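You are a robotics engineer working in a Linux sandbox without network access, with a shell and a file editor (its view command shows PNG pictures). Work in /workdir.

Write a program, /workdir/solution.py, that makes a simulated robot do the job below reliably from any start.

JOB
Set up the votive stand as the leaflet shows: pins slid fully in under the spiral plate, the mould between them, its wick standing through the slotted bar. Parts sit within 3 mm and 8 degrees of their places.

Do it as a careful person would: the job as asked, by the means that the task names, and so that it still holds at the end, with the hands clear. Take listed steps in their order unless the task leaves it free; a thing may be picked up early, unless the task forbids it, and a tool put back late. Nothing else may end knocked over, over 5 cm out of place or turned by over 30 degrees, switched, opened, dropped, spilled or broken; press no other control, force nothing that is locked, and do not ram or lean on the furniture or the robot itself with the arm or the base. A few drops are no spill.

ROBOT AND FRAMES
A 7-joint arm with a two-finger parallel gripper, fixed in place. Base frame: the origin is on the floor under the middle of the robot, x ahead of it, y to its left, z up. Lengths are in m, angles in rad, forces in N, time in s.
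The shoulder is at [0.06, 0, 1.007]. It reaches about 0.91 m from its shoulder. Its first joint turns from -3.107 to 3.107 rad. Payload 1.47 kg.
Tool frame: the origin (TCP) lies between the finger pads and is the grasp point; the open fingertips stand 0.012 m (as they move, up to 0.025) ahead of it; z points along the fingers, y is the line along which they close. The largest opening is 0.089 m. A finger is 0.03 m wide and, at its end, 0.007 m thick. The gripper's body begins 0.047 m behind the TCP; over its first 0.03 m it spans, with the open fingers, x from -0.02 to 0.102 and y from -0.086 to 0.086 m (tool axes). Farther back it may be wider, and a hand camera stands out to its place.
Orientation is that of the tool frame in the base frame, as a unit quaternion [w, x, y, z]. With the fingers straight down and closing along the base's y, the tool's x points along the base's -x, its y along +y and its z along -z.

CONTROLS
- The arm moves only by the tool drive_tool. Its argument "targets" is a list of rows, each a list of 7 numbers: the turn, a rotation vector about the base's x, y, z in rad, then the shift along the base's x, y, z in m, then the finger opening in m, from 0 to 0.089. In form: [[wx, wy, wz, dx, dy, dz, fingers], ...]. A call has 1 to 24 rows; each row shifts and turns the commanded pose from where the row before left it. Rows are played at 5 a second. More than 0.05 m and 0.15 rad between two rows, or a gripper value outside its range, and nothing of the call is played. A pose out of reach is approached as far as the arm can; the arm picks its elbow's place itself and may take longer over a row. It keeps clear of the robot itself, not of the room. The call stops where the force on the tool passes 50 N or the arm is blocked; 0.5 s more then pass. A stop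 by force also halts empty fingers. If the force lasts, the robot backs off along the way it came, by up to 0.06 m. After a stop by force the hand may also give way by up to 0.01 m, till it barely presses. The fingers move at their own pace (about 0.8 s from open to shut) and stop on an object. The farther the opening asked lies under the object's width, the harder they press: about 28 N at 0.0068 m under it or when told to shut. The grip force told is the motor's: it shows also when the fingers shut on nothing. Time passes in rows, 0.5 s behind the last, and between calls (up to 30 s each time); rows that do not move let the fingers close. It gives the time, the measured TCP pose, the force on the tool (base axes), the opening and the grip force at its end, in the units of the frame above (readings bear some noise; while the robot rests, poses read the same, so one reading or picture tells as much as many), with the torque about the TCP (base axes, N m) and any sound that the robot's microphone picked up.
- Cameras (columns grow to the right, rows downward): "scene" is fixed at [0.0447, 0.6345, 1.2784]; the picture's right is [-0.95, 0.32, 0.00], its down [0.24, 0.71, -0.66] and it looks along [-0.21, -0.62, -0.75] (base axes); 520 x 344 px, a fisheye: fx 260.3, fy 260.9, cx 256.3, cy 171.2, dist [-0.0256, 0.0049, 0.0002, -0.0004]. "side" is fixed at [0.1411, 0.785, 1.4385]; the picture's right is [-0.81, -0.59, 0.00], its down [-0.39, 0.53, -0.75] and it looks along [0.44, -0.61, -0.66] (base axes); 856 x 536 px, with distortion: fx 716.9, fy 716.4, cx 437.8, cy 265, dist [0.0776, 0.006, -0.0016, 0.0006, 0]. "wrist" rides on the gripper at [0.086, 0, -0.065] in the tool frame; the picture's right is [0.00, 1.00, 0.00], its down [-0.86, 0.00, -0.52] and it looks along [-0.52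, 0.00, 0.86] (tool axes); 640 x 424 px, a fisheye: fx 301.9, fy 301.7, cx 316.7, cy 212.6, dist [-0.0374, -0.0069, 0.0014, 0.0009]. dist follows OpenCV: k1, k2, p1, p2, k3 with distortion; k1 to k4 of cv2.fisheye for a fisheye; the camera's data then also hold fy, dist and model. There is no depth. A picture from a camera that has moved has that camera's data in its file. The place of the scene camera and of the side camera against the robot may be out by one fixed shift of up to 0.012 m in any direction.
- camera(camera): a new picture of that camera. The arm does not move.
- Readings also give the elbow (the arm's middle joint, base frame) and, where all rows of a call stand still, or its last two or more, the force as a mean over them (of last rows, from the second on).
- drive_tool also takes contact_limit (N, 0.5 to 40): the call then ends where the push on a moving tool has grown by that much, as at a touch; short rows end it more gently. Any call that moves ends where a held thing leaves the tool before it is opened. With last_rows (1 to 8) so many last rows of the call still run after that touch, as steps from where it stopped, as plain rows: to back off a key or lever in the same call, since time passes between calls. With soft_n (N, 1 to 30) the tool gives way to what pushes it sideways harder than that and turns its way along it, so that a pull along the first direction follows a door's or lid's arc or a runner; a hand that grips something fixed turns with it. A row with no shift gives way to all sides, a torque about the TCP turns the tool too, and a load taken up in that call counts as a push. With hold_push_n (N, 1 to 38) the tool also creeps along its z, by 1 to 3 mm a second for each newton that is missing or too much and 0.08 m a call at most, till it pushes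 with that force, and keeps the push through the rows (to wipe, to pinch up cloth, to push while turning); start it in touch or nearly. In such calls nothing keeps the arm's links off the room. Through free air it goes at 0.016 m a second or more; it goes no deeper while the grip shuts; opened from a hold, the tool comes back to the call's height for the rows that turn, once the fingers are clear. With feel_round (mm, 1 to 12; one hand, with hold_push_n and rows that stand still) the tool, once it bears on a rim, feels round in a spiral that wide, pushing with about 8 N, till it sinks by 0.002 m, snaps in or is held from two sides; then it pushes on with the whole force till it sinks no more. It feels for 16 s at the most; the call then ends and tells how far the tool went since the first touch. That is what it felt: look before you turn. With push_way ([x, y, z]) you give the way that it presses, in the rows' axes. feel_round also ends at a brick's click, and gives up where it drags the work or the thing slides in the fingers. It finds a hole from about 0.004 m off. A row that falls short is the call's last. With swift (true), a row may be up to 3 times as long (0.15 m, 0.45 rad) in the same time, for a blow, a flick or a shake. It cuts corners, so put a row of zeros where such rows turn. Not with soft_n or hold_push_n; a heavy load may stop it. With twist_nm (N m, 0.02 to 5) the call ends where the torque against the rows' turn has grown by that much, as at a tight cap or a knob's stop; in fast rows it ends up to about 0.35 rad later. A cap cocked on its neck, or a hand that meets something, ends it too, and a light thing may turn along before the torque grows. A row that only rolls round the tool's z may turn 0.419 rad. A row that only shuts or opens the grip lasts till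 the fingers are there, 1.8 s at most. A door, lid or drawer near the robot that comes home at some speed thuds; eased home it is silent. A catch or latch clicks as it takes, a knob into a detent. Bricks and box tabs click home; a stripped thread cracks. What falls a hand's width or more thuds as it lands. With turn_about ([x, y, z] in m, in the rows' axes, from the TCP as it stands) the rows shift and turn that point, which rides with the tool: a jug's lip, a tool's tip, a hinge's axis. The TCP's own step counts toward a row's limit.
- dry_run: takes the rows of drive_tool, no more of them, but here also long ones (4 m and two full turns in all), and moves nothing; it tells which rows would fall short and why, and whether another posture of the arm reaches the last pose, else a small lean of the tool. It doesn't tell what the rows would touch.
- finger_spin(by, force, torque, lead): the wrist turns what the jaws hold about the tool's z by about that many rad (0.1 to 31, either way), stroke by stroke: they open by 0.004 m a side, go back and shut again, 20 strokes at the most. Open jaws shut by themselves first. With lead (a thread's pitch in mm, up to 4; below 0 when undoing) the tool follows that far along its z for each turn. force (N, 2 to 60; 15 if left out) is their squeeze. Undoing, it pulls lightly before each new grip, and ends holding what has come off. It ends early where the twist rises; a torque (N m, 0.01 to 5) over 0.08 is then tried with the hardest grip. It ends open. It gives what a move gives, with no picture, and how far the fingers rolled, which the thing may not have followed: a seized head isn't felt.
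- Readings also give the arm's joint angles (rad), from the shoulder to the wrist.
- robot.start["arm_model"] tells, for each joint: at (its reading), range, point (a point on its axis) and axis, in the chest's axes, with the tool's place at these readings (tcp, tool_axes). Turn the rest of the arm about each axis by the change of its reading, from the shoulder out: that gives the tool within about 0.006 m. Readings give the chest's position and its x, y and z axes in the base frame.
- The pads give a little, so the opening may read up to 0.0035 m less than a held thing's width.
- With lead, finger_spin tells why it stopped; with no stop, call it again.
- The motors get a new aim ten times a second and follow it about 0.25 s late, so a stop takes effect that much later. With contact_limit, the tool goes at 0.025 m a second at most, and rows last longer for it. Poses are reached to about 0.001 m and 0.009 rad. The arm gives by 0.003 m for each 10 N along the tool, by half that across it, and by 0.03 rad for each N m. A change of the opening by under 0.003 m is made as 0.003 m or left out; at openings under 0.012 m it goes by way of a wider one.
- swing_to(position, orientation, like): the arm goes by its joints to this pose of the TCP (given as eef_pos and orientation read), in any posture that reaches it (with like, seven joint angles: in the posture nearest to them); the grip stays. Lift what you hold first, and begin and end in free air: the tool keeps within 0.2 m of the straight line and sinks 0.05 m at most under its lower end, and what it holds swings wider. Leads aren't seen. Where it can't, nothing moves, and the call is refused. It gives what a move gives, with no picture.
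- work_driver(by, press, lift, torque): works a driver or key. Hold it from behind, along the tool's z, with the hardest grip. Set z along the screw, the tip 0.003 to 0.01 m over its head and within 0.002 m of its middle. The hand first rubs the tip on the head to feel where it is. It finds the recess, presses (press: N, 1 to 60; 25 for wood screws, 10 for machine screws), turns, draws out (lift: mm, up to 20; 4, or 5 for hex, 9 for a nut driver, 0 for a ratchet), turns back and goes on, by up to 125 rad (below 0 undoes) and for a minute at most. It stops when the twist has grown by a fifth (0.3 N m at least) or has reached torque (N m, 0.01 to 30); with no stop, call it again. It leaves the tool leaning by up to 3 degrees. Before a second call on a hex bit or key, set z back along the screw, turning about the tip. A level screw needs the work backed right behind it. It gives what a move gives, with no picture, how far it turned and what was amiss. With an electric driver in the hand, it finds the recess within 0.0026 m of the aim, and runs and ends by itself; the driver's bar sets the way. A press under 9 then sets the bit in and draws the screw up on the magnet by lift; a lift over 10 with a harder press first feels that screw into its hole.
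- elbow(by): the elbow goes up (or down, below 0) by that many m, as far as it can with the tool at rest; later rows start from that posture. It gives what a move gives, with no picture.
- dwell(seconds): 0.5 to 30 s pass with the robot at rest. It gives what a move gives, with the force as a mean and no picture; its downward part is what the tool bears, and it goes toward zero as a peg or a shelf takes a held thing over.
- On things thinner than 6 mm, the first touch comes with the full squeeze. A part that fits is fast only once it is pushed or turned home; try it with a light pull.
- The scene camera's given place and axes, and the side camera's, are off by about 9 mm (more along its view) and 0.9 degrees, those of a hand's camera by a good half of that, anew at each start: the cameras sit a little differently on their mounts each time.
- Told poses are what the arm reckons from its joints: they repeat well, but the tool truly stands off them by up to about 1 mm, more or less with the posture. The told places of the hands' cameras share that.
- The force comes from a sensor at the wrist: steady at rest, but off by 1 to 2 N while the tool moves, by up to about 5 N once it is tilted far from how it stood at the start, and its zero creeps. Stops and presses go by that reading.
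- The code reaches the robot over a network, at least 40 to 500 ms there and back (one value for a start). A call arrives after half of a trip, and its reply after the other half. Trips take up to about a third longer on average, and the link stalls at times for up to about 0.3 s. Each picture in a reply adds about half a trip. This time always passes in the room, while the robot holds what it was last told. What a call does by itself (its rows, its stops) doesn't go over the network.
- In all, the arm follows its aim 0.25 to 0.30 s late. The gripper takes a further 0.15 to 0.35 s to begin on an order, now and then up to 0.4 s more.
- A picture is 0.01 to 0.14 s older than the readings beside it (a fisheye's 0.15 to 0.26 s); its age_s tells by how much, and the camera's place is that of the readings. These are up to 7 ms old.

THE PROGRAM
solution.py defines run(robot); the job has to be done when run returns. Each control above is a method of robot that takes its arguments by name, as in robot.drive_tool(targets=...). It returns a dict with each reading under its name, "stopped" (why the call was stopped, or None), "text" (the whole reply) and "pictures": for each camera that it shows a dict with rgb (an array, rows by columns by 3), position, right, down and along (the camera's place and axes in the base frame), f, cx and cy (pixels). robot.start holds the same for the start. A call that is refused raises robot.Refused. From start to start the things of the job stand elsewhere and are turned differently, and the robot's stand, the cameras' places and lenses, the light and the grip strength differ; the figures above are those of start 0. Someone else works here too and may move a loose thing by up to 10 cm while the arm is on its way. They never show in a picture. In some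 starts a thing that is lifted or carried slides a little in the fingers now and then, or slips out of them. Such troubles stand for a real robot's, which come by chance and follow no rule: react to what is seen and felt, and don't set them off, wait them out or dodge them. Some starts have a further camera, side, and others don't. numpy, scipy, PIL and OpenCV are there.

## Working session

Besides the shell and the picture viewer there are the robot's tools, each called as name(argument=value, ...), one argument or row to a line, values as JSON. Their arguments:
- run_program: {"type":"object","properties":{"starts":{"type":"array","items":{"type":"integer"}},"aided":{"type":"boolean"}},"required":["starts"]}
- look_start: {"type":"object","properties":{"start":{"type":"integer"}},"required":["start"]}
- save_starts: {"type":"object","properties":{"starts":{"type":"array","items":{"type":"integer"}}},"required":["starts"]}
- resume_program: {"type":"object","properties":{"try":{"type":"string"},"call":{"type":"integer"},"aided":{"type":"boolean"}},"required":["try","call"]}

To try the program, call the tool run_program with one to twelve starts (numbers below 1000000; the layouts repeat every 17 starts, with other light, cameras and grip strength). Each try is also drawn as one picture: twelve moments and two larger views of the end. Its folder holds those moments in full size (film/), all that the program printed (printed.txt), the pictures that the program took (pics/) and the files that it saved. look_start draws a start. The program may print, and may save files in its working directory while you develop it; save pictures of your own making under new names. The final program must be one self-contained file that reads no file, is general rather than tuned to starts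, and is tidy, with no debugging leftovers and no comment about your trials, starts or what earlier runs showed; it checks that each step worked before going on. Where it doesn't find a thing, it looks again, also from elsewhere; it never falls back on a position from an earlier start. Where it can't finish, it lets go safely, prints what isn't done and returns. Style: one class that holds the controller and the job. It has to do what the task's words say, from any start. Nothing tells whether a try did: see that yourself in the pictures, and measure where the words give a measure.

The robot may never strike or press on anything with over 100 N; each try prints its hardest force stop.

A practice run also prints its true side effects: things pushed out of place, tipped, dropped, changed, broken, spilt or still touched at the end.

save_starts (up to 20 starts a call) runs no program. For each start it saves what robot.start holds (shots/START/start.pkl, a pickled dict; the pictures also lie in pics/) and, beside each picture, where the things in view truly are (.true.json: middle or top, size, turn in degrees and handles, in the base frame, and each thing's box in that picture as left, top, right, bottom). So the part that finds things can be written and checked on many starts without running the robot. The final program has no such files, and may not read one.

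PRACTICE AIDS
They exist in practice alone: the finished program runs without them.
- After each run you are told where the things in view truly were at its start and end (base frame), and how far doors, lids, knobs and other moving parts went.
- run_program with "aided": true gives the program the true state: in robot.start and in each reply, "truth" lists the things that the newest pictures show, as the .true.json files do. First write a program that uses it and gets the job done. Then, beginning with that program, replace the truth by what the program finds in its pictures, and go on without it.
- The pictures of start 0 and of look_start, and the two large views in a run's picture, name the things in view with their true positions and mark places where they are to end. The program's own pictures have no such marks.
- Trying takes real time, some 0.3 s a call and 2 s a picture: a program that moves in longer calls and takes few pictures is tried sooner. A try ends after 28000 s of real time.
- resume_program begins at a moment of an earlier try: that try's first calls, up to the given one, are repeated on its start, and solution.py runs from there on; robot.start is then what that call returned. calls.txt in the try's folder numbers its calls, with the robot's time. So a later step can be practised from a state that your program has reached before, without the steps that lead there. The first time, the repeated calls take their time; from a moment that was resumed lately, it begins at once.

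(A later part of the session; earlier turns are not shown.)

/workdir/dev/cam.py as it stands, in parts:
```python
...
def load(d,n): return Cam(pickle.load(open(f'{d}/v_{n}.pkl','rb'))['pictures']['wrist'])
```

```bash
cd /workdir; sed -n 1,420p dev/part2.py
```

```text
# ---------------------------------------------------------------- ways to hold things

def item_of(name, pose, stray=False):
    """A part somewhere; a stray is one that does not simply stand where the overviews find it."""
    return SimpleNamespace(name=name, pose=pose, stray=stray)


def solid_of(item):
    return placed(item.pose, PARTS[item.name].solid)


def middle_of(item):
    return apply(item.pose, [0, 0, PARTS[item.name].middle])


def viewpoint(target, distance, heading, pitch):
    """The tool pose from which the camera looks at a point."""
    tool = frame(yaw=heading) @ pitched(pitch)
    return frame(*(target - apply(tool, CAMERA_SEAT + distance * CAMERA_AXIS))) @ tool


def proper_grasps(item):
    """The tool poses, in a part's own frame, with which it can be fitted; each with its turn and a cost."""
    part = PARTS[item.name]
    turns = range(0, 360, 15 if item.name in ("pin", "mould") else 180)
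    pitches = {"plate": (0, 10, 20), "wick": (15, 25), "bar": (0,)}.get(item.name, (0, 10, 20, 30, 40))
    for turn, pitch in itertools.product(turns, pitches):
        behind = part.depth * np.cos(np.radians(pitch)) - fingertip(part.width)
        aside = pitch / 3 - 7 if item.name == "pin" else 0      # brings a pin's foot into the camera's view
        yield (part.pinch @ frame(yaw=turn) @ pitched(pitch) @ frame(aside, 0, behind), turn,
               pitch / 5 + (20 if item.name == "plate" and turn else 0))


def rescue_grasps(item):
    """Tool poses in a lying part's frame that straddle its long axis, a pad's corner first; each with a cost."""
    part = PARTS[item.name]
    axis, origin = (item.pose[:3, 0], middle_of(item)) if item.name == "bar" else item.pose[:3, 2:].T
    for (along, bite), turn, pitch in itertools.product(part.holds, (0, 180), (-30, -15, 0, 15, 30)):
        inset = bite / np.abs([np.cos(np.radians(pitch)), np.sin(np.radians(pitch))]).sum()
        grasp = (inv(item.pose) @ frame(*(origin + along * axis), bearing(axis) + turn) @ pitched(pitch)
                 @ frame(np.sign(pitch) * (15 - inset), 0, inset - fingertip(part.width)))
        on_shaft = item.name == "pin" and along > 6
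        if not (on_shaft and clearance(placed(grasp, finger_boxes(part.width)), [FOOT]) < 0.5):
            yield grasp, abs(pitch) / 10 + 3 * max(0, 3 - bite)


def pinched(name, pose):
    """A part's pose in the tool frame once the pads have pressed it to their middle and square to them."""
    patch = pose @ PARTS[name].pinch
    across = patch[:3, :2] @ patch[1, :2] if name in ("pin", "mould") else patch[:3, 1] * patch[1, 1]
    square = turned(patch, np.degrees(np.cross(unit(across), [0, 1, 0])))
    return frame(y=-patch[1, 3]) @ square @ inv(PARTS[name].pinch)


def resting(name, grasp):
    """How a part held by a grasp is best set on a table, upright or else flat: a cost and the tool's pose."""
    part, options = PARTS[name], [(np.inf, None)]
    for pitch, roll in itertools.product(np.arange(-30, 61, 2.5), (0, 35, -35) if name == "bar" else (0,)):
        tool = offset([0, 0, 0, roll, 0, 0]) @ pitched(pitch)
        item = item_of(name, tool @ inv(grasp))
        tool = frame(*-middle_of(item)[:2], -heights(solid_of(item))[0]) @ tool
        lean = lean_of(item.pose)
        if heights(placed(tool, hand_boxes(part.gape)))[0] > 1.5:
            options.append(((lean / 3 if lean < part.steady else 40 + abs(lean - 92)) + abs(pitch) / 6, tool))
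    return min(options, key=lambda option: option[0])


# ---------------------------------------------------------------- the robot at work

STEPS = {"first pin": "pin", "second pin": "pin", "third pin": "pin", "fourth pin": "pin",
         "plate": "plate", "mould": "mould", "wick": "wick", "bar": "bar"}
PLACES = {**{step: frame(yaw=yaw) @ frame(PIN_HOME, 0, SLOT_FLOOR) for step, yaw in zip(STEPS, (0, 90, 270, 180))},
          "plate": frame(z=BASE_TOP), "mould": frame(z=BASE_TOP + PLATE_THICKNESS),
          "wick": frame(z=BASE_TOP + PLATE_THICKNESS + MOULD_FLOOR),
          "bar": frame(z=BASE_TOP + PLATE_THICKNESS + MOULD_HEIGHT)}
LAYERS = {name: layer for layer, name in enumerate(PARTS)}
BASE_SOLID = drum(64, 0, SLOT_FLOOR) + drum(12, 0, 15) + [box((-25, -25, 0), (25, 25, BASE_TOP))] + [
    box((*low, 0), (*high, BASE_TOP), yaw + turn) for yaw in (0, 90, 180, 270) for low, high, turn in
    (((7, 7), (60, 28), 0), ((7, -28), (60, -7), 0), ((56, -20), (64, 20), 0), ((30, -20), (64, 20), 45))]
FIXTURES = {"wick": [box((-27, -17, -WICK_REST), (27, 17, 9))],
            "bar": [box((side * 24, -14, -BAR_REST), (side * 38, 14, 0)) for side in (1, -1)]}
AROUND = ((0, 0), (1, 0), (-1, 0), (0, 1), (0, -1))
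OVERVIEWS = (((-60, -70), (-60, 150)), ((-160, 240), (-160, -160)), ((40, -160), (40, 240)))


class VotiveStand:
    """The arm's controller and the job. A move that goes wrong raises RuntimeError and is made good later."""

    def __init__(self, robot):
        self.robot = robot
        self.opening = 22.0
        self.mount = np.eye(4)      # the camera's true pose in the frame that it is told to have
        self.base = None
        self.leaflet = []
        self.fixtures = {}          # boxes round the wick's holder and the bar's rest
        self.loose = []             # the parts that wait to be fitted
        self.lost = []              # parts that have to be searched for, each where it was last
        self.built = {}             # step -> the part on the stand
        self.held = None            # the part in the fingers, with its pose in the tool frame
        self.calibrated = False
        self.checked = True         # the stand has been looked over since it was last worked on
        self.setbacks = 0           # since the last part was fitted
        self.random = np.random.default_rng(0)
        self.note(robot.start)

    # ------------------------------------------------------------ moving

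    def note(self, reading):
        """Takes in a reading, and notices a part that has slipped from the fingers."""
        self.width = 1000 * reading["grip_width"]
        self.arm_roll = reading["joint angles"][2]
        self.tool = frame(*(1000 * np.array(reading["eef_pos"])))
        self.tool[:3, :3] = Rotation.from_quat(np.roll(reading["orientation"], -1)).as_matrix()
        held = self.held
        if held and ("left the tool" in (reading.get("stopped") or "")
                     or self.width < max(held.width - 2, held.width / 2)):
            self.held = None
            self.lost.append(item_of(held.name, self.tool @ held.pose))
            raise RuntimeError(f"the {held.name} slipped from the fingers")

    def drive(self, goal, pace=40.0, via=(), **limits):
        """Moves in straight lines to a tool pose, by whole millimetres; tells whether a touch ended the move."""
        goal = goal.copy()
        goal[:3, 3] = self.tool[:3, 3] + np.round(goal[:3, 3] - self.tool[:3, 3])
        rows, at = [], self.tool
        for start, end in itertools.pairwise([self.tool, *via, goal]):
            for pose in route(start, end, pace):
                turn = np.round(np.radians(turn_between(at, pose)), 4)
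                shift = np.round(pose[:3, 3] - at[:3, 3], 1)
                rows.append([*turn.tolist(), *(shift / 1000).tolist(), self.opening / 1000])
                at = turned(frame(*shift) @ at, np.degrees(turn))
        for first in range(0, len(rows), 24):
            reading = self.robot.drive_tool(targets=rows[first:first + 24], **limits)
            self.note(reading)
            if reading["stopped"] and not limits:
                raise RuntimeError(f"the arm {reading['stopped']}")
            if reading["stopped"]:
                return True
        return False

    def shift(self, way, pace=20.0, **limits):
        return self.drive(frame(*way) @ self.tool, pace, **limits)

    def set_fingers(self, opening):
        self.opening = opening
        self.note(self.robot.drive_tool(targets=[[0.0] * 6 + [opening / 1000]] * 2))

    def settle(self, goal, keys, slack):
        """Brings some points of the tool frame to where they are in the goal pose.

        The arm only stops on a grid, so slight leans make up for the fractions of a millimetre.
        slack tells how much less an error counts along the hand's heading, across it and in height.
        """
        wanted, axes = apply(goal, keys), frame(yaw=yaw_of(goal))[:3, :3]

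        def misfit(tool):
            return np.sqrt(np.mean(np.sum(((apply(tool, keys) - wanted) @ axes / slack) ** 2, 1))
                           + 0.02 * np.sum(turn_between(tool, goal) ** 2))

        for attempt in range(12):
            options = []
            for extra in itertools.product((-1, 0, 1), repeat=3):
                turn = TURN_STEP * (np.round(turn_between(self.tool, goal) / TURN_STEP) + extra)
                tool = turned(self.tool, turn)
                options.append(frame(*np.round((wanted - apply(tool, keys)).mean(0))) @ tool)
            best = min(options, key=misfit)
            if misfit(self.tool) < max(0.25, misfit(best) + 0.05) + 0.03 * attempt:
                return
            self.drive(best, 10.0)
        if misfit(self.tool) > 2:
            raise RuntimeError("the arm does not get to its goal")

    def obstacles(self, but=None):
        """Boxes round all that stands on the bench."""
        boxes = self.leaflet + sum(self.fixtures.values(), [])
        if self.base is not None:
            boxes = boxes + placed(self.base, BASE_SOLID)
        return boxes + [solid for item in [*self.loose, *self.built.values()] if item is not but
                        for solid in solid_of(item)]

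    def bench(self):
        top = BENCH if self.base is None else self.base[2, 3]
        return box((-2000, -2000, top - 500), (2000, 2000, top))

    def room(self, tool, opening, obstacles):
        """The gap that the hand and its load leave to some obstacles."""
        load = solid_of(self.held) if self.held else []
        return clearance(placed(tool, hand_boxes(opening) + load), obstacles)

    def travel(self, goal):
        """Goes up, across and down. An empty hand stays high; a load is kept low and taken round tall things."""
        pace, gap = (14.0, 14.0 if self.held.name == "plate" else 8.0) if self.held else (40.0, 25.0)
        opening, obstacles = max(self.width, self.opening), self.obstacles() + [self.bench()]
        straight = [self.tool, *route(self.tool, goal, pace)]
        ends = self.tool[2, 3], goal[2, 3]
        sideways = np.cross([0, 0, 1], (goal - self.tool)[:3, 3])
        options = []
        for bulge in (0, 0.2, -0.2, 0.4, -0.4) if self.held else (0,):
            path = [frame(*(bulge * np.sin(t) * sideways)) @ pose
                    for pose, t in zip(straight, np.linspace(0, np.pi, len(straight)))]
            levels = np.full(len(path), min(ends) if self.held else max(*ends, BENCH + 140))
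            for k, pose in enumerate(path):
                while (free := self.room(at_height(pose, levels[k]), opening, obstacles)) < gap:
                    levels[k] += np.clip(gap - free, 1, 6)
            steps = np.r_[ends[0], np.maximum(levels[:-1], levels[1:]), ends[1]]
            steps = np.minimum(np.maximum.accumulate(steps), np.maximum.accumulate(steps[::-1])[::-1])
            stairs = [at_height(pose, level) for k, pose in enumerate(path)
                      for level in dict.fromkeys(steps[k:k + 2]) if bulge or abs(steps[k + 1] - steps[k]) > 0.5]
            if not bulge or all(map(in_reach, stairs)):
                options.append((steps.mean() + 12 * abs(bulge), stairs))
        self.drive(goal, 1.7 * pace if self.held else pace, min(options, key=lambda option: option[0])[1])

    def unfold(self):
        """Goes to the first viewpoint with the elbow up and the wrist in the middle of its range."""
        goal = viewpoint([570, 230, BENCH], 350, 0, 36)
        turn = np.radians(azimuth(goal))
        try:
            self.note(self.robot.swing_to(
                position=(goal[:3, 3] / 1000).tolist(),
                orientation=np.roll(Rotation.from_matrix(goal[:3, :3]).as_quat(), 1).tolist(),
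                like=[turn, -0.2, 0.0, 2.2, 0.0, 0.6, turn]))
        except self.robot.Refused:
            self.drive(goal)
        self.set_fingers(self.opening)

    # ------------------------------------------------------------ seeing

    def look(self):
        self.note(self.robot.dwell(seconds=0.5))
        picture = self.robot.camera(camera="wrist")["pictures"]["wrist"]
        return make_view(picture, self.tool, self.width, self.mount)

    def look_from(self, tool):
        self.travel(tool)
        return self.look()

    def look_round(self, spot, turns):
        """Close pictures of a place from several sides, as far as there is room for the hand."""
        views, vary = [], self.random.uniform(-20, 20) if self.setbacks > 1 else 0
        for turn in sorted(turns, reverse=twist(self.tool) > 0):
            tools = [viewpoint(spot, distance, bearing(spot - SHOULDER) + turn + vary, pitch)
                     for distance, pitch in ((200, 0), (240, 0), (200, 20), (240, 20), (280, 31), (340, 45))]
            tools = [tool for tool in tools if in_reach(tool) and self.room(tool, self.opening, self.obstacles()) > 25]
            views += [self.look_from(tool) for tool in tools[:1]]
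        if not views:
            raise RuntimeError("there is no room for a close look")
        return views

    def overview(self, shifts):
        """Pictures of the bench from high above some places round the base."""
        views = []
        for x, y in shifts:
            self.travel(viewpoint(self.base[:3, 3] + [x, y, 0], 350, 0, 36))
            if abs(self.arm_roll) > 0.7:        # the calibration holds only while the elbow stays up
                self.note(self.robot.elbow(by=0.2))
            views.append(self.look())
        return views

    def find_base(self):
        for x, y in ((570, 230), (570, 0), (570, 430), (570, -200), (680, 200), (450, 200)):
            view = self.look_from(viewpoint([x, y, BENCH], 350, 0, 36))
            for guess in candidates("base", bench_map(view, BENCH + BASE_TOP, [])):
                pose, _ = locate([view], "base", frame(z=BENCH) @ guess, 10)
                fitted, support = refine([view], "base", pose, [3, 3, 8, 0, 0, 3])
                if support > 0.6:
                    self.base = fitted @ frame(yaw=-90 * np.round((yaw_of(fitted) + 90) / 90))
                    return
        raise RuntimeError("the base is not in sight")

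    def calibrate(self):
        """Finds how the camera sits on the hand, and the base's true pose, from all sides of the base."""
        views = self.overview(OVERVIEWS[0])
        self.leaflet = find_leaflet(views, self.base)
        vary = self.random.uniform(-30, 30) if self.setbacks else 0
        for turn, pitch in ((0, 31), (100, 31), (100, 0), (0, 0), (-100, 0), (-100, 31)):
            tool = viewpoint(self.base[:3, 3], 235, azimuth(self.base) + turn + vary, pitch)
            if in_reach(tool) and self.room(tool, self.opening, self.obstacles()) > 25:
                views.append(self.look_from(tool))
        seen = []
        for view in views:
            pose, _ = search([view], "base", [self.base], 18, 1.5)
            pose, support = refine([view], "base", pose, [5, 5, 8, 1, 1, 3])
            if support > 0.6:
                seen.append((view, find_edges(view, "base", pose, [], 1.5)[0]))
        if len(seen) < 5:
            raise RuntimeError("the base is too unclear to calibrate on")

        def errors(v):
            base, mount = self.base @ frame(*v[6:10]), offset(v[:6])
            return np.concatenate([edge_errors(view, edges, base, view.told @ mount) for view, edges in seen]) + v[10]

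        values = np.zeros(11)
        for scale in (20, 2, 0.5):
            values = solve(errors, values, [5, 5, 5, 1, 1, 1, 10, 10, 10, 3, 0.2], scale)
        if np.median(np.abs(errors(values))) > 0.6:
            raise RuntimeError("the pictures of the base disagree")
        self.mount, self.base = offset(values[:6]), self.base @ frame(*values[6:10])
        for view in views:
            view.pose = view.told @ self.mount
        self.leaflet = find_leaflet(views[:2], self.base)
        self.calibrated = True

    def find_loose(self, views, name, count):
        """The likeliest upright parts of one kind that the views show beside all that is known."""
        bench = self.base[2, 3]
        charts, levels, radius = {
            "pin": ([5], [0], 6), "plate": ([5], [0], 10), "mould": ([25], [0], 10),
            "wick": ([11, 42], [WICK_REST, 0], 28), "bar": ([12], [BAR_REST, 0], 12)}[name]
        found = []
        for view, chart in itertools.product(views, charts):
            for guess in candidates(name, bench_map(view, bench + chart, self.leaflet)):
                if apart(guess, self.base) > 400 or any(apart(guess, pose) < 15 for pose, _ in found):
                    continue
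                if name == "pin" and clearance(placed(frame(z=bench) @ guess, [FOOT]), self.obstacles()) < 0:
                    continue
                pose, support = max((locate(views, name, frame(z=bench + level) @ guess, radius, self.leaflet)
                                     for level in levels), key=lambda fit: fit[1])
                if support > 0.5 and all(apart(pose, other) > 12 for other, _ in found):
                    found.append((pose, support))
        return [item_of(name, pose) for pose, _ in sorted(found, key=lambda fit: -fit[1])[:count]]

    def unaccounted(self, name):
        """How many parts of one kind are neither on the stand nor known to lie somewhere."""
        return list(STEPS.values()).count(name) - sum(item.name == name for item in [*self.loose, *self.built.values()])

    def survey(self):
        """Finds the parts that are still to be fitted, looking from more places while one is missing."""
        views = []
        for shifts in OVERVIEWS:
            views += self.overview(shifts)
            self.loose = [item for item in self.loose if item.stray]
            for name in filter(self.unaccounted, reversed(PARTS)):
                items = self.find_loose(views, name, self.unaccounted(name))
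                self.loose += items
                if items and name in FIXTURES and items[0].pose[2, 3] > self.base[2, 3] + 1:
                    self.fixtures.setdefault(name, placed(items[0].pose, FIXTURES[name]))
            if not any(map(self.unaccounted, PARTS)):
                return
        for name in filter(self.unaccounted, PARTS):
            low, high = self.base[:3, 3] + [[-290, -380, 0], [260, 360, 2 * PARTS[name].middle + 25]]
            self.seek(item_of(name, hunt(views, name, low, high, self.obstacles())[0]))

    def seek(self, item):
        """Searches round the place where a part was last, and takes note of it in whatever way it lies."""
        name, spot = item.name, middle_of(item)
        reach, level, top = (70, 15, 60) if name == "pin" else (115, 35, 112)
        self.set_fingers(max(self.width, PARTS[name].gape))
        for _ in range(3):
            spot[2] = self.base[2, 3]
            views = self.look_round(spot + [0, 0, level], (-140, -70, 0, 70, 140))
            pose, trust = hunt(views, name, spot - [reach, reach, 0], spot + [reach, reach, top], self.obstacles())
            item = item_of(name, pose, stray=True)
            if trust < 0.3 or norm((middle_of(item) - spot)[:2]) < reach - 40:
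                break
            spot = middle_of(item)
        if trust > 0.55:
            self.loose.append(item)

    def sight(self, item, views):
        """Takes a closer look at a part that is about to be picked up."""
        screens = self.obstacles(but=item)
        if item.stray:
            look = "pin" if item.name == "pin" and lean_of(item.pose) < 15 else look_of("stray", item.name)
            pose, support = refine(views, look, item.pose, [0.7, 0.7, 0.7, 1, 1, 1], screens, reaches=(3, 1.5))
        else:
            screens = screens if item.name == "pin" else self.leaflet
            pose, _ = search(views, item.name, [item.pose], 6, 1, screens)
            pose, support = refine(views, item.name, pose, [2, 2, 0, 0, 0, 8 * (item.name != "mould")], screens)
        if support < (0.15 if item.stray else 0.5):
            raise RuntimeError(f"the {item.name} is no longer where it was")
        item.pose = pose

    def track(self, view):
        """Measures how the held part lies in the fingers, where it may have slid or swung."""
        name, part = self.held.name, PARTS[self.held.name]
        self.held.pose = pinched(name, self.held.pose)
        axes = frame(*(self.tool @ self.held.pose @ part.pinch)[:3, 3], yaw_of(self.tool))
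        local, best = inv(axes) @ self.tool @ self.held.pose, (0.0, None)
        for sink, swing in itertools.product((0, 4, 8), (0, 5, -5, 10, -10, 15, -15)):
            start = axes @ offset([0, 0, -sink, 0, swing, 0])
            pose, support = refine([view], look_of("held", name), start @ local, part.slides, (), start, (6, 3, 1.5))
            doubt = 0.15 + 0.01 * sink + 0.005 * abs(swing) if sink or swing else 0
            best = max(best, (support - doubt, pose), key=lambda fit: fit[0])
            if best[0] > 0.7:
                break
        if best[0] > 0.35:
            self.held.pose = inv(self.tool) @ best[1]
        elif name not in ("pin", "wick"):       # the feet of these two are not always to be seen
            raise RuntimeError(f"the {name} is not in the fingers as it was taken")

    def misplacement(self, step, item):
        """How far a part is from the place of a step, as a share of what is tolerated."""
        part, local = PARTS[item.name], inv(self.base @ PLACES[step]) @ item.pose
        distance = norm((apply(local, [0, 0, part.middle]) - [0, 0, part.middle]) * [1, 1, 0.7])
        angle = np.hypot(lean_of(local), wrap(yaw_of(local), part.period) if part.period else 0)
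        return max(distance / (1.5 if item.name == "pin" else 2.5), angle / 6.5)

    def inspect(self):
        """Looks the stand over. What is out of place, and all that rests on it, has to be fitted again."""
        views = self.look_round(self.base[:3, 3] + [0, 0, 25], (-115, 0, 115))
        faults = {}
        for step, item in self.built.items():
            if item.name == "pin" and "plate" in self.built:        # the plate's slots keep the pins in place
                continue
            spread = [1.5, 0.3, 0.2, 0, 0, 1] if item.name == "pin" else [2, 2, 0.7, 2, 2, 3 * (item.name != "mould")]
            pose, support = refine(views, item.name, self.base @ PLACES[step], spread, self.obstacles(but=item),
                                   reaches=(6, 3, 1.5))
            if support < 0.5 or self.misplacement(step, item_of(item.name, pose)) > 1:
                faults[step] = item
            else:
                item.pose = pose
        self.lost += [self.built.pop(step) for step in faults]
        self.checked = True

    # ------------------------------------------------------------ taking

    def effort(self, tool, opening, obstacles):
        """The cost of working at a tool pose; infinite where the arm or the hand cannot be."""
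```

```bash
cd /workdir; sed -n 421,1000p dev/part2.py
```

```text
        if not (tool[2, 2] < -0.6 and in_reach(tool) and in_reach(frame(z=70) @ tool)):
            return np.inf
        gap = min(self.room(tool, opening, obstacles), 2 * self.room(tool, opening, [self.bench()]))
        if gap < 1:
            return np.inf
        return 40 / min(gap + 1, 15) + (twist(tool) / 130) ** 4 + 3 * self.setbacks * self.random.random()

    def plan_fitting(self, item, step):
        """How to hold a part, and which of the equal turns of its place to bring it to; None if there is no way."""
        part, obstacles, best = PARTS[item.name], self.obstacles(but=item), (np.inf, None)
        for grasp, turn, cost in proper_grasps(item) if lean_of(item.pose) < 40 else ():
            cost += self.effort(item.pose @ grasp, part.gape, obstacles)
            for spin in range(0, 360, part.period or 15) if cost < best[0] else ():
                askew = abs(wrap(turn + spin, 180)) if item.name == "pin" else 0
                tool = self.base @ PLACES[step] @ frame(yaw=spin) @ grasp
                total = cost + askew / 3 + abs(twist(tool) - twist(item.pose @ grasp)) / 30
                if askew <= 45 and total < best[0]:
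                    total += self.effort(tool, part.gape, obstacles)
                    best = min(best, (total, (grasp, spin)), key=lambda option: option[0])
        return best[1]

    def plan_rescue(self, item):
        """How to hold a part so that it can be stood, or at least laid, on the free bench."""
        obstacles, best = self.obstacles(but=item), (np.inf, None)
        grasps = [(grasp, cost) for grasp, _, cost in proper_grasps(item)]
        for grasp, cost in grasps + (list(rescue_grasps(item)) if lean_of(item.pose) > 20 else []):
            cost += self.effort(item.pose @ grasp, PARTS[item.name].gape, obstacles)
            if cost < best[0]:
                best = min(best, (cost + resting(item.name, grasp)[0], grasp), key=lambda option: option[0])
        if best[1] is None:
            raise RuntimeError(f"there is no room to take the {item.name}")
        return best[1]

    def take(self, item, grasp):
        """Picks a part up, looking at it again on the way down. Until it is held it counts as lost."""
        part, tool = PARTS[item.name], item.pose @ grasp
        above = min(45, heights(solid_of(item))[1] - heights(placed(tool, finger_boxes(part.gape)))[0] + 4)
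        up = way_out(tool)
        self.set_fingers(part.gape)
        self.lost.append(item)
        views = self.look_round(middle_of(item), (-45, 45)) if item.name == "wick" else []
        self.sight(item, views + [self.look_from(frame(*((above + 28) * up)) @ tool)])
        self.drive(frame(*((above + 4) * up)) @ item.pose @ grasp, 15.0)
        self.sight(item, views + [self.look()])
        self.settle(frame(*(above * up)) @ item.pose @ grasp, [[0, 0, fingertip(part.width)]], (2, 1.5, 5))
        goal = (item.pose @ grasp)[2, 3]
        if self.shift((goal - self.tool[2, 3]) / up[2] * up, 3.0, contact_limit=4):
            if self.tool[2, 3] > goal + 2.5:
                raise RuntimeError(f"the fingers met something at the {item.name}")
            self.shift(up)
        self.set_fingers(part.shut)
        if not part.shut + 0.6 < self.width < part.gape - 2:
            raise RuntimeError(f"the fingers missed the {item.name}")
        self.lost.pop()
        self.loose = [other for other in self.loose if other is not item]
        self.held = SimpleNamespace(name=item.name, pose=inv(self.tool) @ item.pose, width=self.width)
        self.checked = False
        self.shift([0, 0, 18 if item.name == "wick" else 9], 5.0)

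    # ------------------------------------------------------------ putting

    def hover(self, pose):
        """Holds the part at a pose, as exactly as the arm can."""
        keys = apply(self.held.pose, PARTS[self.held.name].keys)
        self.settle(pose @ inv(self.held.pose), keys, (3.0 if self.held.name == "pin" else 1.0, 1.0, 5.0))

    def over(self, seat):
        """How high the held part is over a pose."""
        return (self.tool @ self.held.pose - seat)[2, 3]

    def let_go(self):
        """Opens the fingers and draws them clear; returns the part as it was left."""
        item = item_of(self.held.name, self.tool @ self.held.pose)
        self.held = None
        self.set_fingers(PARTS[item.name].gape)
        self.shift(35 * way_out(self.tool), 8.0)
        return item

    def approach(self, seat, height):
        """Carries the part to a height over its seat; returns the seat as seen from there.

        Seeing the stand and the part in one picture takes out the arm's error in that posture.
        """
        self.travel(frame(z=height) @ seat @ inv(self.held.pose))
        view = self.look()
        self.track(view)
        anchor = self.built.get("plate", item_of("base", self.base))
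        screens = placed(self.tool, solid_of(self.held))
        screens += [solid for item in self.built.values() if item is not anchor for solid in solid_of(item)]
        seen, support = refine([view], anchor.name, anchor.pose, [1, 1, 0, 0, 0, 0.3], screens, reaches=(3, 1.5))
        return seen @ inv(anchor.pose) @ seat if support > 0.4 else seat

    def feel_in(self, seat, height, shifts, force, within):
        """Lowers the part from a height onto its seat, trying it a little aside while it stops too high."""
        for x, y in shifts:
            self.hover(seat @ frame(x, y, height))
            if self.shift([0, 0, -4 - self.over(seat)], 1.0, contact_limit=force) and self.over(seat) < within:
                return True
            self.shift([0, 0, max(2, height - self.over(seat))], 5.0)
            self.track(self.look())
        return False

    def put_pin(self, seat, spin):
        """Sets a pin into its slot a little way out, then slides it in to the slot's end."""
        seat = self.approach(seat @ frame(4, yaw=spin), 13)
        outward = (seat @ frame(yaw=-spin))[:3, 0]
        shifts = [apply(frame(yaw=-spin), [0, aside, 0])[:2] for aside in (0, 0.6, -0.6, 1.2, -1.2)]
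        return self.feel_in(seat, 10, shifts, 2.5, 5.0) and self.shift(-9 * outward, 0.5, contact_limit=3)

    def put_plate(self, seat, spin):
        seat = self.approach(seat @ frame(yaw=spin - 1), 39)
        return self.feel_in(seat, 29, AROUND, 3.0, 3.5)

    def put_mould(self, seat, spin):
        seat = self.approach(seat @ frame(yaw=spin), 30)
        return self.feel_in(seat, 24, AROUND, 3.0, 6.0)

    def put_wick(self, seat, spin):
        """Stands the wick in the recess of the mould's floor."""
        seat = self.approach(frame(*(self.built["mould"].pose - seat)[:2, 3]) @ seat @ frame(yaw=spin), 54)
        self.hover(frame(z=12) @ seat)
        self.track(self.look())
        return self.feel_in(seat, 7, AROUND[:3], 2.0, 1.4) or self.feel_in(seat, 8, AROUND[:1], 2.0, 7.0)

    def put_bar(self, seat, spin):
        """Threads the bar's slot over the top of the wick."""
        top = self.built["wick"].pose @ frame(z=WICK_HEIGHT - 5)
        seat = frame(*top[:2, 3], seat[2, 3], yaw_of(seat) + wrap(yaw_of(top) - yaw_of(seat), 180) + spin)
        seat = self.approach(seat, 44)
        return self.feel_in(seat, 39, [(0, 0), (0, 0.8), (0, -0.8), (1.5, 0), (-1.5, 0)], 1.5, 5.0)

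    def set_down(self):
        """Puts the held part on a free spot of the bench, upright if the grasp allows."""
        cost, rest = resting(self.held.name, inv(self.held.pose))
        obstacles, options = self.obstacles(), []
        for spot in lattice(range(-180, 31, 30), range(-210, 181, 30), [0]) + self.base[:3, 3] if cost < np.inf else ():
            for turn in (-90, -45, 45, 90):
                tool = frame(*spot, bearing(spot - SHOULDER) + turn) @ rest
                if in_reach(tool, 40) and in_reach(frame(z=70) @ tool):
                    gap = min(clearance(placed(tool, solid_of(self.held)), obstacles), 50)
                    if gap > 15 and self.room(tool, self.width, obstacles) > 15:
                        stretch = max(0, norm((spot - SHOULDER)[:2]) - 520)
                        way = apart(tool, self.tool) / 8 + abs(turn - twist(self.tool)) / 20
                        options.append((way + stretch / 2 - gap / 2, tool))
        if options:
            self.travel(frame(z=12) @ min(options, key=lambda option: option[0])[1])
        self.shift([0, 0, self.base[2, 3] - 10 - heights(placed(self.tool, solid_of(self.held)))[0]], 2.0,
                   contact_limit=3)
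        self.lost.append(self.let_go())

    # ------------------------------------------------------------ the job

    def fit(self, step, item, grasp, spin):
        self.take(item, grasp)
        if abs(self.width - PARTS[item.name].width) > 2.5:
            raise RuntimeError(f"the {item.name} is askew in the fingers")
        self.track(self.look())
        if not getattr(self, "put_" + item.name)(self.base @ PLACES[step], spin):
            raise RuntimeError(f"the {item.name} does not go into its place")
        self.let_go()
        self.built[step] = item_of(item.name, self.base @ PLACES[step])
        self.setbacks = 0

    def missing(self):
        return [step for step in STEPS if step not in self.built]

    def on_stand(self):
        """The loose parts that lie on the stand or against it, from the lowest layer up."""
        zone = placed(self.base, drum(64, 0, 200))
        return sorted((item for item in self.loose if item.stray and clearance(solid_of(item), zone) < 0),
                      key=lambda item: LAYERS[item.name])

    def build(self):
        """Works towards the first step that is not done."""
        step = self.missing()[0]
        name = STEPS[step]
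        for later in [later for later in self.built if LAYERS[STEPS[later]] > LAYERS[name]]:
            self.loose.append(item_of(STEPS[later], self.built.pop(later).pose, stray=True))
        if not self.on_stand():
            self.survey()
        waiting = sorted((item for item in self.loose if item.name == name), key=lambda it: -apart(it.pose, self.base))
        if not self.on_stand() + waiting:
            raise RuntimeError(f"no {name} is in sight")
        item = (self.on_stand() or waiting)[-1]
        plan = item.name == name and len(self.on_stand()) < 2 and self.plan_fitting(item, step)
        if plan:
            self.fit(step, item, *plan)
        else:
            self.take(item, self.plan_rescue(item))

    def advance(self):
        """Makes the move that the state of things calls for."""
        if not self.calibrated:
            self.find_base()
            self.calibrate()
        elif self.held:
            self.set_down()
        elif self.lost:
            item = self.lost.pop()
            self.loose = [other for other in self.loose if other is not item]
            self.seek(item)
            for step, item in itertools.product(self.missing(), self.on_stand()):
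                if item.name == STEPS[step] and self.misplacement(step, item) < 1:
                    self.loose = [other for other in self.loose if other is not item]
                    self.built[step] = item
        elif self.built and not self.checked and not self.on_stand():
            self.inspect()
        else:
            self.build()

    def withdraw(self):
        """Leaves nothing in the fingers and takes the hand away from the work."""
        if self.held:
            self.set_down()
        self.set_fingers(max(self.width, 40.0))
        self.travel(viewpoint([520, 230, BENCH], 350, 0, 36))

    def run(self):
        self.unfold()
        for _ in range(120):
            if self.setbacks > 10 or (self.checked and not self.missing()):
                break
            try:
                self.advance()
            except (RuntimeError, self.robot.Refused) as trouble:
                self.setbacks += 1
                print(f"Setback: {trouble}.")
        for _ in range(3):
            try:
                self.withdraw()
                break
            except (RuntimeError, self.robot.Refused) as trouble:
                print(f"Setback: {trouble}.")
        print(f"Not done: {', '.join(self.missing())}." if self.missing() else "The votive stand is set up.")


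def run(robot):
    VotiveStand(robot).run()
```

```bash
cd /workdir; cat dev/debug.py dev/off.py dev/log.sh dev/t_hunt.py dev/build.sh dev/ed.py
```

```text
# ================================================================ DEV ONLY
import pickle as _pk, time as _tm, traceback as _tb, functools as _ft, copy as _cp
_S = SimpleNamespace(n=0, job=None, depth=0, reading={'time': 0}, odds={}, budget=None, rng=None, events=[], left=99, truth=None, rows=45, calls=0, j3=0)
def _p(pose):
    if pose is None: return 'None'
    return f"({pose[0,3]:.1f},{pose[1,3]:.1f},{pose[2,3]:.1f} y{yaw_of(pose):.1f} l{lean_of(pose):.1f})"
def _t(tool): return f"({tool[0,3]:.1f},{tool[1,3]:.1f},{tool[2,3]:.1f} h{yaw_of(tool):.1f} p{np.degrees(np.arcsin(tool[2,0])):.1f} r{np.degrees(np.arcsin(tool[2,1])):.1f})"
def _log(*a): print(f"[{_S.reading['time']:6.1f}|{_S.calls}]", *a)
class _Proxy:
    def __init__(s, robot): s.r = robot; s.start = robot.start; s.Refused = robot.Refused
    def __getattr__(s, name):
        def call(**k):
            job, fake = _S.job, False
            if name == 'drive_tool' and job.held and _S.budget is not None:
                rows = k['targets']
                if _S.budget < len(rows):
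                    rows = [list(r) for r in rows[:_S.budget + 2]]
                    wide = (PARTS[job.held.name].gape + 8) / 1000
                    for r in rows[_S.budget:]: r[6] = wide
                    k = dict(targets=(rows + [[0] * 6 + [wide]] * 2)[:24]); fake = True; _S.budget = None; _S.left -= 1
                else: _S.budget -= len(rows)
            o = getattr(s.r, name)(**k); _S.calls += 1
            if 'time' in o and 'eef_pos' in o: _S.reading = o; _S.j3 = max(_S.j3, abs(o['joint angles'][2]))
            if 'left the tool' in (o.get('stopped') or '') and not fake: _S.events.append('REAL-SLIP ' + (job.held.name if job.held else '?'))
            if fake: o = dict(o, stopped='left the tool (injected)'); _S.events.append('inject ' + job.held.name); _log('INJECT', job.held.name)
            return o
        return call
def _dlook(self):
    self.note(self.robot.dwell(seconds=0.5))
    o = self.robot.camera(camera="wrist"); picture = o["pictures"]["wrist"]
    _S.n += 1; _S.truth = o.get('truth')
    _pk.dump(dict(picture=picture, tool=self.tool, width=self.width, truth=o.get('truth'), calls=_S.calls, state={k: v for k, v in vars(self).items() if k not in ('robot',)}), open(f'v{_S.n:03d}.pkl', 'wb'))
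    _log('look', _S.n, _t(self.tool), 'w %.1f' % self.width, 'J', np.round(_S.reading['joint angles'], 1).tolist())
    v = make_view(picture, self.tool, self.width, self.mount); v.n = _S.n
    return v
VotiveStand.look = _dlook
_refine, _hunt = refine, hunt
def refine(views, name, pose, *a, **k):
    r = _refine(views, name, pose, *a, **k)
    if _S.depth == 0: _log('   refine', name, [getattr(v, 'n', 0) for v in views], _p(pose), '->', _p(r[0]), 'support %.2f' % r[1])
    return r
_TN = {'pin': 'sliding pin', 'plate': 'spiral plate', 'mould': 'votive mould', 'wick': 'short wooden wick', 'bar': 'slotted bar'}
def hunt(views, name, low, high, screens):
    _S.depth += 1; t = _tm.process_time()
    try: r = _hunt(views, name, low, high, screens)
    finally: _S.depth -= 1
    c = apply(r[0], [0, 0, PARTS[name].middle]); T = [x for x in _S.truth or [] if x['name'] == _TN[name]]
    T = min(T, key=lambda x: norm(1000 * np.array(x['centre']) - c), default=None)
    _log('HUNT', name, [v.n for v in views], np.round(low).tolist(), np.round(high).tolist(), '->', _p(r[0]), 'trust %.2f' % r[1], T and f"err {np.round(c - 1000 * np.array(T['centre']), 1)} tilt {T['tilt']}", 'cpu %.0f' % (_tm.process_time() - t))
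    _S.events.append(f"hunt {name} l{lean_of(r[0]):.0f} z{r[0][2,3]-_S.job.base[2,3]:.0f} t{r[1]:.2f}")
    return r
def _wrap(name, show, quiet=False):
    f = getattr(VotiveStand, name)
    @_ft.wraps(f)
    def g(self, *a, **k):
        _S.depth += quiet; t = _tm.process_time()
        try: r = f(self, *a, **k)
        except RuntimeError as e:
            if name == 'advance': _log('!!', e); _S.events.append('!' + str(e)[:60])
            raise
        finally: _S.depth -= quiet
        m = show(self, r, *a, **k)
        if m is not None: _log(name, m, '(cpu %.1f)' % (_tm.process_time() - t) if _tm.process_time() - t > 1.5 else '')
        return r
    setattr(VotiveStand, name, g)
_take = VotiveStand.take
def _dtake(self, item, grasp):
    _log('TAKE', item.name, _p(item.pose), 'stray' if item.stray else '', 'tool', _t(item.pose @ grasp))
    _S.budget = int(_S.rng.integers(0, _S.rows)) if _S.left > 0 and _S.rng.random() < _S.odds.get(item.name, 0) * (0.15 if item.stray else 1) else None
    return _take(self, item, grasp)
VotiveStand.take = _dtake
_wrap('advance', lambda s, r: None)
_wrap('drive', lambda s, r, goal, pace=40, via=(), **k: f"{k} -> {_t(s.tool)} miss {np.round(s.tool[:3,3]-goal[:3,3],1)} {(_S.reading['stopped'] or '')[:17]} F {_S.reading['ft_force']} w {s.width:.1f} {_S.reading.get('sound','')}" if k or norm(s.tool[:3,3]-goal[:3,3]) > 3 else None)
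_wrap('settle', lambda s, r, goal, keys, *a: f"miss {np.round((apply(s.tool,keys)-apply(goal,keys)).mean(0),2)} turn {np.round(turn_between(goal,s.tool),2)}")
_wrap('set_fingers', lambda s, r, o: f"{o} -> {s.width:.1f} force {_S.reading['gripper_force']} F {_S.reading['ft_force']}")
_wrap('calibrate', lambda s, r: f"mount {np.round(s.mount[:3,3],2)} {np.round(turn_between(np.eye(4),s.mount),2)} base {_p(s.base)}")
_wrap('find_loose', lambda s, r, *a: None, True)
_wrap('survey', lambda s, r, *a: ' '.join(i.name + _p(i.pose) for i in s.loose))
_wrap('plan_fitting', lambda s, r, item, step: f"{step} " + (f"place {_t(s.base@PLACES[step]@frame(yaw=r[1])@r[0])}" if r else 'NONE'))
_wrap('plan_rescue', lambda s, r, item: (lambda c: f"rest cost {c[0]:.1f} {_t(c[1])} lean {lean_of(c[1]@inv(r)):.1f}")(resting(item.name, r)))
_wrap('feel_in', lambda s, r, seat, *a: f"{r} over {s.over(seat):.2f}")
_wrap('inspect', lambda s, r: (s.lost and _S.events.append('faults ' + ','.join(i.name for i in s.lost))) or ' '.join(f"{k}:{s.misplacement(k, i):.2f}" for k, i in s.built.items()) + f" FAULTS {[i.name for i in s.lost]}" * bool(s.lost))
_wrap('set_down', lambda s, r: _S.events.append('down') or _p(s.lost[-1].pose) + f" joints {_S.reading['joint angles']}")
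_wrap('fit', lambda s, r, step, *a: _S.events.append('+' + step.split()[0]) or step)
def run(robot):
    _S.rng = np.random.default_rng(int(abs(robot.start['pictures']['wrist']['f']) * 1000) + _SEED)
    _S.job = job = VotiveStand(_Proxy(robot))
    if robot.start['time'] > 1:
        import glob as _g, os as _os
        _S.rng = np.random.default_rng()
        for f in _g.glob('/workdir/dev/resume/*.pkl'):
            d = _pk.load(open(f, 'rb'))
            if norm(d['tool'] - job.tool) < 0.05 and abs(d['picture']['f'] - robot.start['pictures']['wrist']['f']) < 1e-6:
                vars(job).update(d['state']); print('RESUMED', f); job.unfold = lambda: None; break
        else: print('NO STATE'); return
    try: job.run()
    except Exception: print(_tb.format_exc()[-900:])
    print(' ' * 1900)
    _S.events.append('maxj3 %.1f' % _S.j3)
    _S.events = [e for k, e in enumerate(_S.events) if k < 2 or not e == _S.events[k - 1] == _S.events[k - 2]]
    print('EVENTS', ' | '.join(_S.events)); print('missing', job.missing(), 'cpu %.0f' % _tm.process_time())
_SEED = 0
"""offline helpers: load saved dev views"""
import sys,pickle,types,glob,numpy as np,cv2
_src=open('/workdir/dev/part1.py').read()+open('/workdir/dev/part2.py').read()
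exec(_src,globals())
def R(run): return glob.glob(f'/workdir/runs/{run:03d}_*' if isinstance(run,int) else f'/workdir/runs/{run[0]:03d}_start{run[1]}')[0]
def D(run,n): return pickle.load(open(f'{R(run)}/v{n:03d}.pkl','rb'))
def V(run,n,mount=None):
    d=D(run,n); v=make_view(d['picture'],d['tool'],d['width'],d.get('state',d)['mount'] if mount is None else mount); v.d=d; v.rgb=d['picture']['rgb']; return v
def J(run,n):
    d=D(run,n); j=VotiveStand.__new__(VotiveStand)
    if 'state' in d: vars(j).update(d['state']); return j
    for k in ('tool','width','mount','base','leaflet','fixtures'): setattr(j,k,d[k])
    j.built={k:item_of(*v) for k,v in d['built'].items()}; j.loose=[item_of(*v) for v in d['loose']]; j.lost=[]; j.setbacks=0; j.random=np.random.default_rng(0)
    j.held=d['held'] and SimpleNamespace(name=d['held'][0],pose=d['held'][1]); j.opening=d['width']; return j
def P(pose): return f"({pose[0,3]:.2f},{pose[1,3]:.2f},{pose[2,3]:.2f} yaw {yaw_of(pose):.1f} lean {lean_of(pose):.1f})"
def T(tool): return f"({tool[0,3]:.1f},{tool[1,3]:.1f},{tool[2,3]:.1f} h{yaw_of(tool):.1f} p{np.degrees(np.arcsin(tool[2,0])):.1f} r{np.degrees(np.arcsin(tool[2,1])):.1f})"
def draw(view,items,half=60,size=480,centre=None,screens=(),hue=None):
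    c=project(view,items[0][1][:3,3][None])[0] if centre is None else np.array(centre,float)
    src=view.rgb if hue is None else np.dstack([np.clip(128+250*view.hues[hue],0,255).astype(np.uint8)]*3)
    k=size/(2*half); M=np.array([[k,0,size/2-k*c[0]],[0,k,size/2-k*c[1]]])
    im=cv2.warpAffine(np.ascontiguousarray(src[:,:,::-1]),M,(size,size),flags=cv2.INTER_CUBIC)
    for i,(name,pose) in enumerate(items):
        _,px,n=visible_outline(view,name,pose,screens)
        for p in px: cv2.circle(im,tuple(np.round(M@[*p,1]).astype(int).tolist()),1,[(0,255,0),(0,0,255),(255,0,255)][i%3],-1)
    return im
def sheet(ims,cols,out='/tmp/m.png'):
    ims=list(ims)
    while len(ims)%cols: ims.append(ims[0]*0)
    cv2.imwrite(out,np.vstack([np.hstack(ims[i:i+cols]) for i in range(0,len(ims),cols)]))
#!/bin/sh
# log.sh dir from to : compact log between two robot times
awk -v a=$2 -v b=$3 '{t=substr($0,2,6)+0} /^\[/ && t>=a && t<=b {if(/   refine/){c++; if(c>1) next} else c=0; if(/ look / && !L) {l=$0; next}; if(l&&0){print l; l=""}; print}' L=$4 /workdir/runs/$1/printed.txt | sed 's/  */ /g' | cut -c1-${5:-190}
import sys,time,json; sys.path.insert(0,'/workdir/dev')
from off import *
TN={'pin':'sliding pin','plate':'spiral plate','mould':'votive mould','wick':'short wooden wick','bar':'slotted bar'}
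def cases(run,starts):
    for s in starts:
        for l in open(f'/workdir/runs/{run:03d}_start{s}/printed.txt'):
            if l.startswith('DROP'):
                w=l.split(None,4); yield (run,s),w[1],range(int(w[2]),int(w[3])+1),np.array(json.loads(w[4]))
def test(cs):
    ims=[]
    for run,name,ns,spot in cs:
        views=[V(run,n) for n in ns]; j=J(run,ns[0]); t=time.time()
        r={'pin':70}.get(name,115)
        pose,trust=hunt(views,name,spot+[-r,-r,0],spot+[r,r,{'pin':60}.get(name,112)],j.obstacles())
        it=item_of(name,pose,True); c=middle_of(it)
        Tr=min((t for v in views for t in v.d['truth'] if t['name']==TN[name]),key=lambda t:norm(1000*np.array(t['centre'])-c))
        print(run,name,'err',np.round(c-1000*np.array(Tr['centre']),1),'tilt %.0f/%d'%(lean_of(pose),Tr['tilt']),'trust %.2f'%trust,'%.1fs'%(time.time()-t),flush=True)
        t=time.time()
        try:
            j.loose.append(it); g=j.plan_rescue(it); cost,rest=resting(name,g); print('    pick',T(pose@g),'rest %.1f'%cost,T(rest),'lean %.1f'%lean_of(rest@inv(g)),'%.1fs'%(time.time()-t))
        except RuntimeError as e: print('   ',e)
        h={'pin':40}.get(name,90)
        ims+=[draw(v,[(look_of('stray',name),pose)],h,260,project(v,c[None])[0],j.obstacles(but=it)) for v in (views[1],views[-1])]
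    sheet(ims,6)
if __name__=='__main__':
    test([c for c in cases(int(sys.argv[1]),map(int,sys.argv[2].split(','))) if c[1] in sys.argv[3].split(',')])
#!/bin/sh
cd /workdir
if [ "$1" = final ]; then cat dev/part1.py dev/part2.py > solution.py; else cat dev/part1.py dev/part2.py dev/debug.py $1 > solution.py; fi
python3 -c "import solution" && echo built
class F:
    def __init__(s,n): s.n='/workdir/dev/'+n; s.p=open(s.n).read()
    def __enter__(s): return s.rep
    def rep(s,a,b):
        assert s.p.count(a)==1,(s.p.count(a),a)
        s.p=s.p.replace(a,b)
    def __exit__(s,t,*a):
        if t is None: open(s.n,'w').write(s.p)
```

```bash
cd /workdir; sed -n 375,432p dev/part1.py; ls runs; cat start0/pics/000_wrist.json | head -40; python3 - <<'E'
import pickle,glob
f=glob.glob('/workdir/shots/*/start.pkl')[0]
d=pickle.load(open(f,'rb'))
print(d.keys())
print(d['arm_model'])
print({k:v for k,v in d.items() if k not in('pictures','arm_model','text')})
print(d.get('text'))
E
```

```text
    "wick": SimpleNamespace(
        solid=[box((-9, -9, 0), (9, 9, 2)), BLADE], stuff={"brown": lattice((-5, 5), [0], np.linspace(10, 77, 14))},
        middle=39.0, period=180, steady=15, keys=circle(9, 0, 4), width=1.4, gape=24.0, shut=0.0,
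        pinch=frame(z=69), depth=9.0, slides=[1, 0.4, 0.3, 0.5, 1, 0.5],
        holds=[(along, bite) for along in (10, 22, 36, 50, 68) for bite in (3.5, 2)]),
    "bar": SimpleNamespace(
        solid=[BAR], stuff={"blue": lattice(np.linspace(-44, 44, 8), (-7, 7), (1, 6))},
        middle=3.5, period=180, steady=56, keys=circle(7, 0, 2), width=16.0, gape=28.0, shut=0.0,
        pinch=frame(z=4.75), depth=2.25, slides=[1, 0.6, 1, 1, 2, 1],
        holds=[(along, -2) for along in (0, -28, 28)]),
}


# ---------------------------------------------------------------- pictures

def make_view(picture, tool, opening, mount):
    """A picture of the hand camera, balanced on the grey bench and split into hues."""
    rgb = cv2.GaussianBlur(picture["rgb"].astype(np.float32), (0, 0), 0.6)
    sample = rgb[20:-60:4, 70:-70:4].reshape(-1, 3) + 1
    sample = sample[sample.sum(1) > np.percentile(sample.sum(1), 40)]
    tints = sample / sample.mean(1, keepdims=True)
    grey = np.ones(3)
    for spread in (0.25, 0.12, 0.06):
        misfit = np.abs(tints - grey).max(1)
        bench = misfit <= max(spread, np.percentile(misfit, 10))
        grey = np.median(tints[bench], 0)
    rgb /= grey * np.median(sample[bench].mean(1))
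    red, green, blue = cv2.split(rgb)
    light, orange, pink = (red + green + blue) / 3, red - blue, red + blue - 2 * green
    told = np.eye(4)
    told[:3, :3] = Rotation.from_matrix(
        np.array([picture["right"], picture["down"], picture["along"]]).T).as_matrix()
    told[:3, 3] = 1000 * np.array(picture["position"])
    return SimpleNamespace(
        hues={"dark": -light, "orange": orange, "blue": -orange, "pink": pink, "green": -pink,
              "any": cv2.merge([light / 4.6, orange / 2.5, pink / 4])},
        told=told, pose=told @ mount, tool=tool, fingers=placed(tool, finger_boxes(opening)),
        focal=np.array([picture["f"], picture["fy"]]), centre=np.array([picture["cx"], picture["cy"]]),
        lens=np.array(picture["dist"]), size=np.array(rgb.shape[1::-1]))


def project(view, points, pose=None):
    """Pixels of base-frame points in the fisheye picture."""
    pose = view.pose if pose is None else pose
    local = (points - pose[:3, 3]) @ pose[:3, :3]
    angle = np.arctan2(norm(local[..., :2], axis=-1), local[..., 2])[..., None]
    bent = angle * np.polyval([*view.lens[3::-1], 1.0], np.minimum(angle, 1.3) ** 2)
    return unit(local[..., :2]) * bent * view.focal + view.centre


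def shown(view, points, screens=()):
    """Which points lie in the picture and are covered by neither the fingers nor the screens."""
    pixels = project(view, points)
    framed = ((pixels > 5) & (pixels < view.size - [5, 28])).all(-1)
    framed &= norm(pixels - view.centre, axis=-1) < view.focal[0]
    grown = [(middle, half + 0.7) for middle, half in [*view.fingers, *screens]]
    return framed & ~hidden(view.pose[:3, 3], points, grown)

002_start0
003_start14
004_start14
005_start14
006_start14
007_start14
008_start0
008_start1
008_start2
008_start3
009_start1
009_start3
009_start4
010_start0
010_start14
010_start2
010_start3
010_start4
011_start0
011_start3
011_start4
012_start0
012_start2
013_start0
013_start2
014_start0
014_start3
015_start1
015_start4
015_start5
{"position": [0.0722, 0.3491, 1.0377], "right": [0.0002, 1.0, -0.0039], "down": [0.8574, 0.0018, 0.5147], "along": [0.5147, -0.0034, -0.8573], "f": 301.9, "cx": 316.7, "cy": 212.6, "fy": 301.7, "dist": [-0.0374, -0.0069, 0.0014, 0.0009], "model": "fisheye", "age_s": 0.241}dict_keys(['stopped', 'text', 'time', 'eef_pos', 'orientation', 'ft_force', 'ft_torque', 'grip_width', 'gripper_force', 'joint angles', 'elbow', 'chest position', 'chest axes', 'pictures', 'arm_model'])
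{'at': [1.26606, -0.04189, 0.00663, 2.10365, 0.00052, 1.07949, -1.86925], 'range': [[-3.05433, 3.05433], [-2.02458, 2.05949], [-3.05433, 3.05433], [-0.05236, 3.15905], [-3.05433, 3.05433], [-1.65806, 3.10669], [-3.05433, 3.05433]], 'point': [[0.06, 0.0, 0.0], [0.06, 0.0, 0.0], [0.0563, -0.0117, 0.2927], [0.0717, 0.0385, 0.2949], [0.1712, 0.3621, 0.2018], [0.1712, 0.3621, 0.2018], [0.1936, 0.4347, 0.1048]], 'axis': [[0.0, 0.0, 1.0], [-0.9539, 0.3001, 0.0], [-0.0125, -0.0399, 0.9991], [-0.9559, 0.2938, -0.0003], [0.2592, 0.8429, -0.4716], [-0.9558, 0.294, 0.0001], [-0.0001, 0.0002, -1.0]], 'slides': [False, False, False, False, False, False, False], 'tcp': [0.1936, 0.4348, -0.045], 'tool_axes': [[-1.0, 0.0, 0.0001], [0.0, 1.0, 0.0002], [-0.0001, 0.0002, -1.0]]}
{'stopped': None, 'time': 0.0, 'eef_pos': [0.1934, 0.4347, 0.9621], 'orientation': [0.0, 0.0, 1.0, 0.0], 'ft_force': [0.0, 0.0, 0.0], 'ft_torque': [0.0, 0.0, 0.0], 'grip_width': 0.0889, 'gripper_force': 0.0, 'joint angles': [1.265, -0.042, 0.007, 2.103, 0.0, 1.08, -1.869], 'elbow': [0.0719, 0.038, 1.3021], 'chest position': [-0.0, -0.0, 1.0068], 'chest axes': [[1.0, 0.0004, 0.0], [-0.0004, 1.0, 0.0], [0.0, 0.0, 1.0]]}
time: 0.0
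eef_pos: [0.1934, 0.4347, 0.9621]
orientation: [0.0, 0.0, 1.0, 0.0]
ft_force: [0.0, 0.0, 0.0]
ft_torque: [0.0, 0.0, 0.0]
grip_width: 0.0889
gripper_force: 0.0
joint angles: [1.265, -0.042, 0.007, 2.103, 0.0, 1.08, -1.869]
elbow: [0.0719, 0.038, 1.3021]
chest position: [-0.0, -0.0, 1.0068]
chest axes: [[1.0, 0.0004, 0.0], [-0.0004, 1.0, 0.0], [0.0, 0.0, 1.0]]
```

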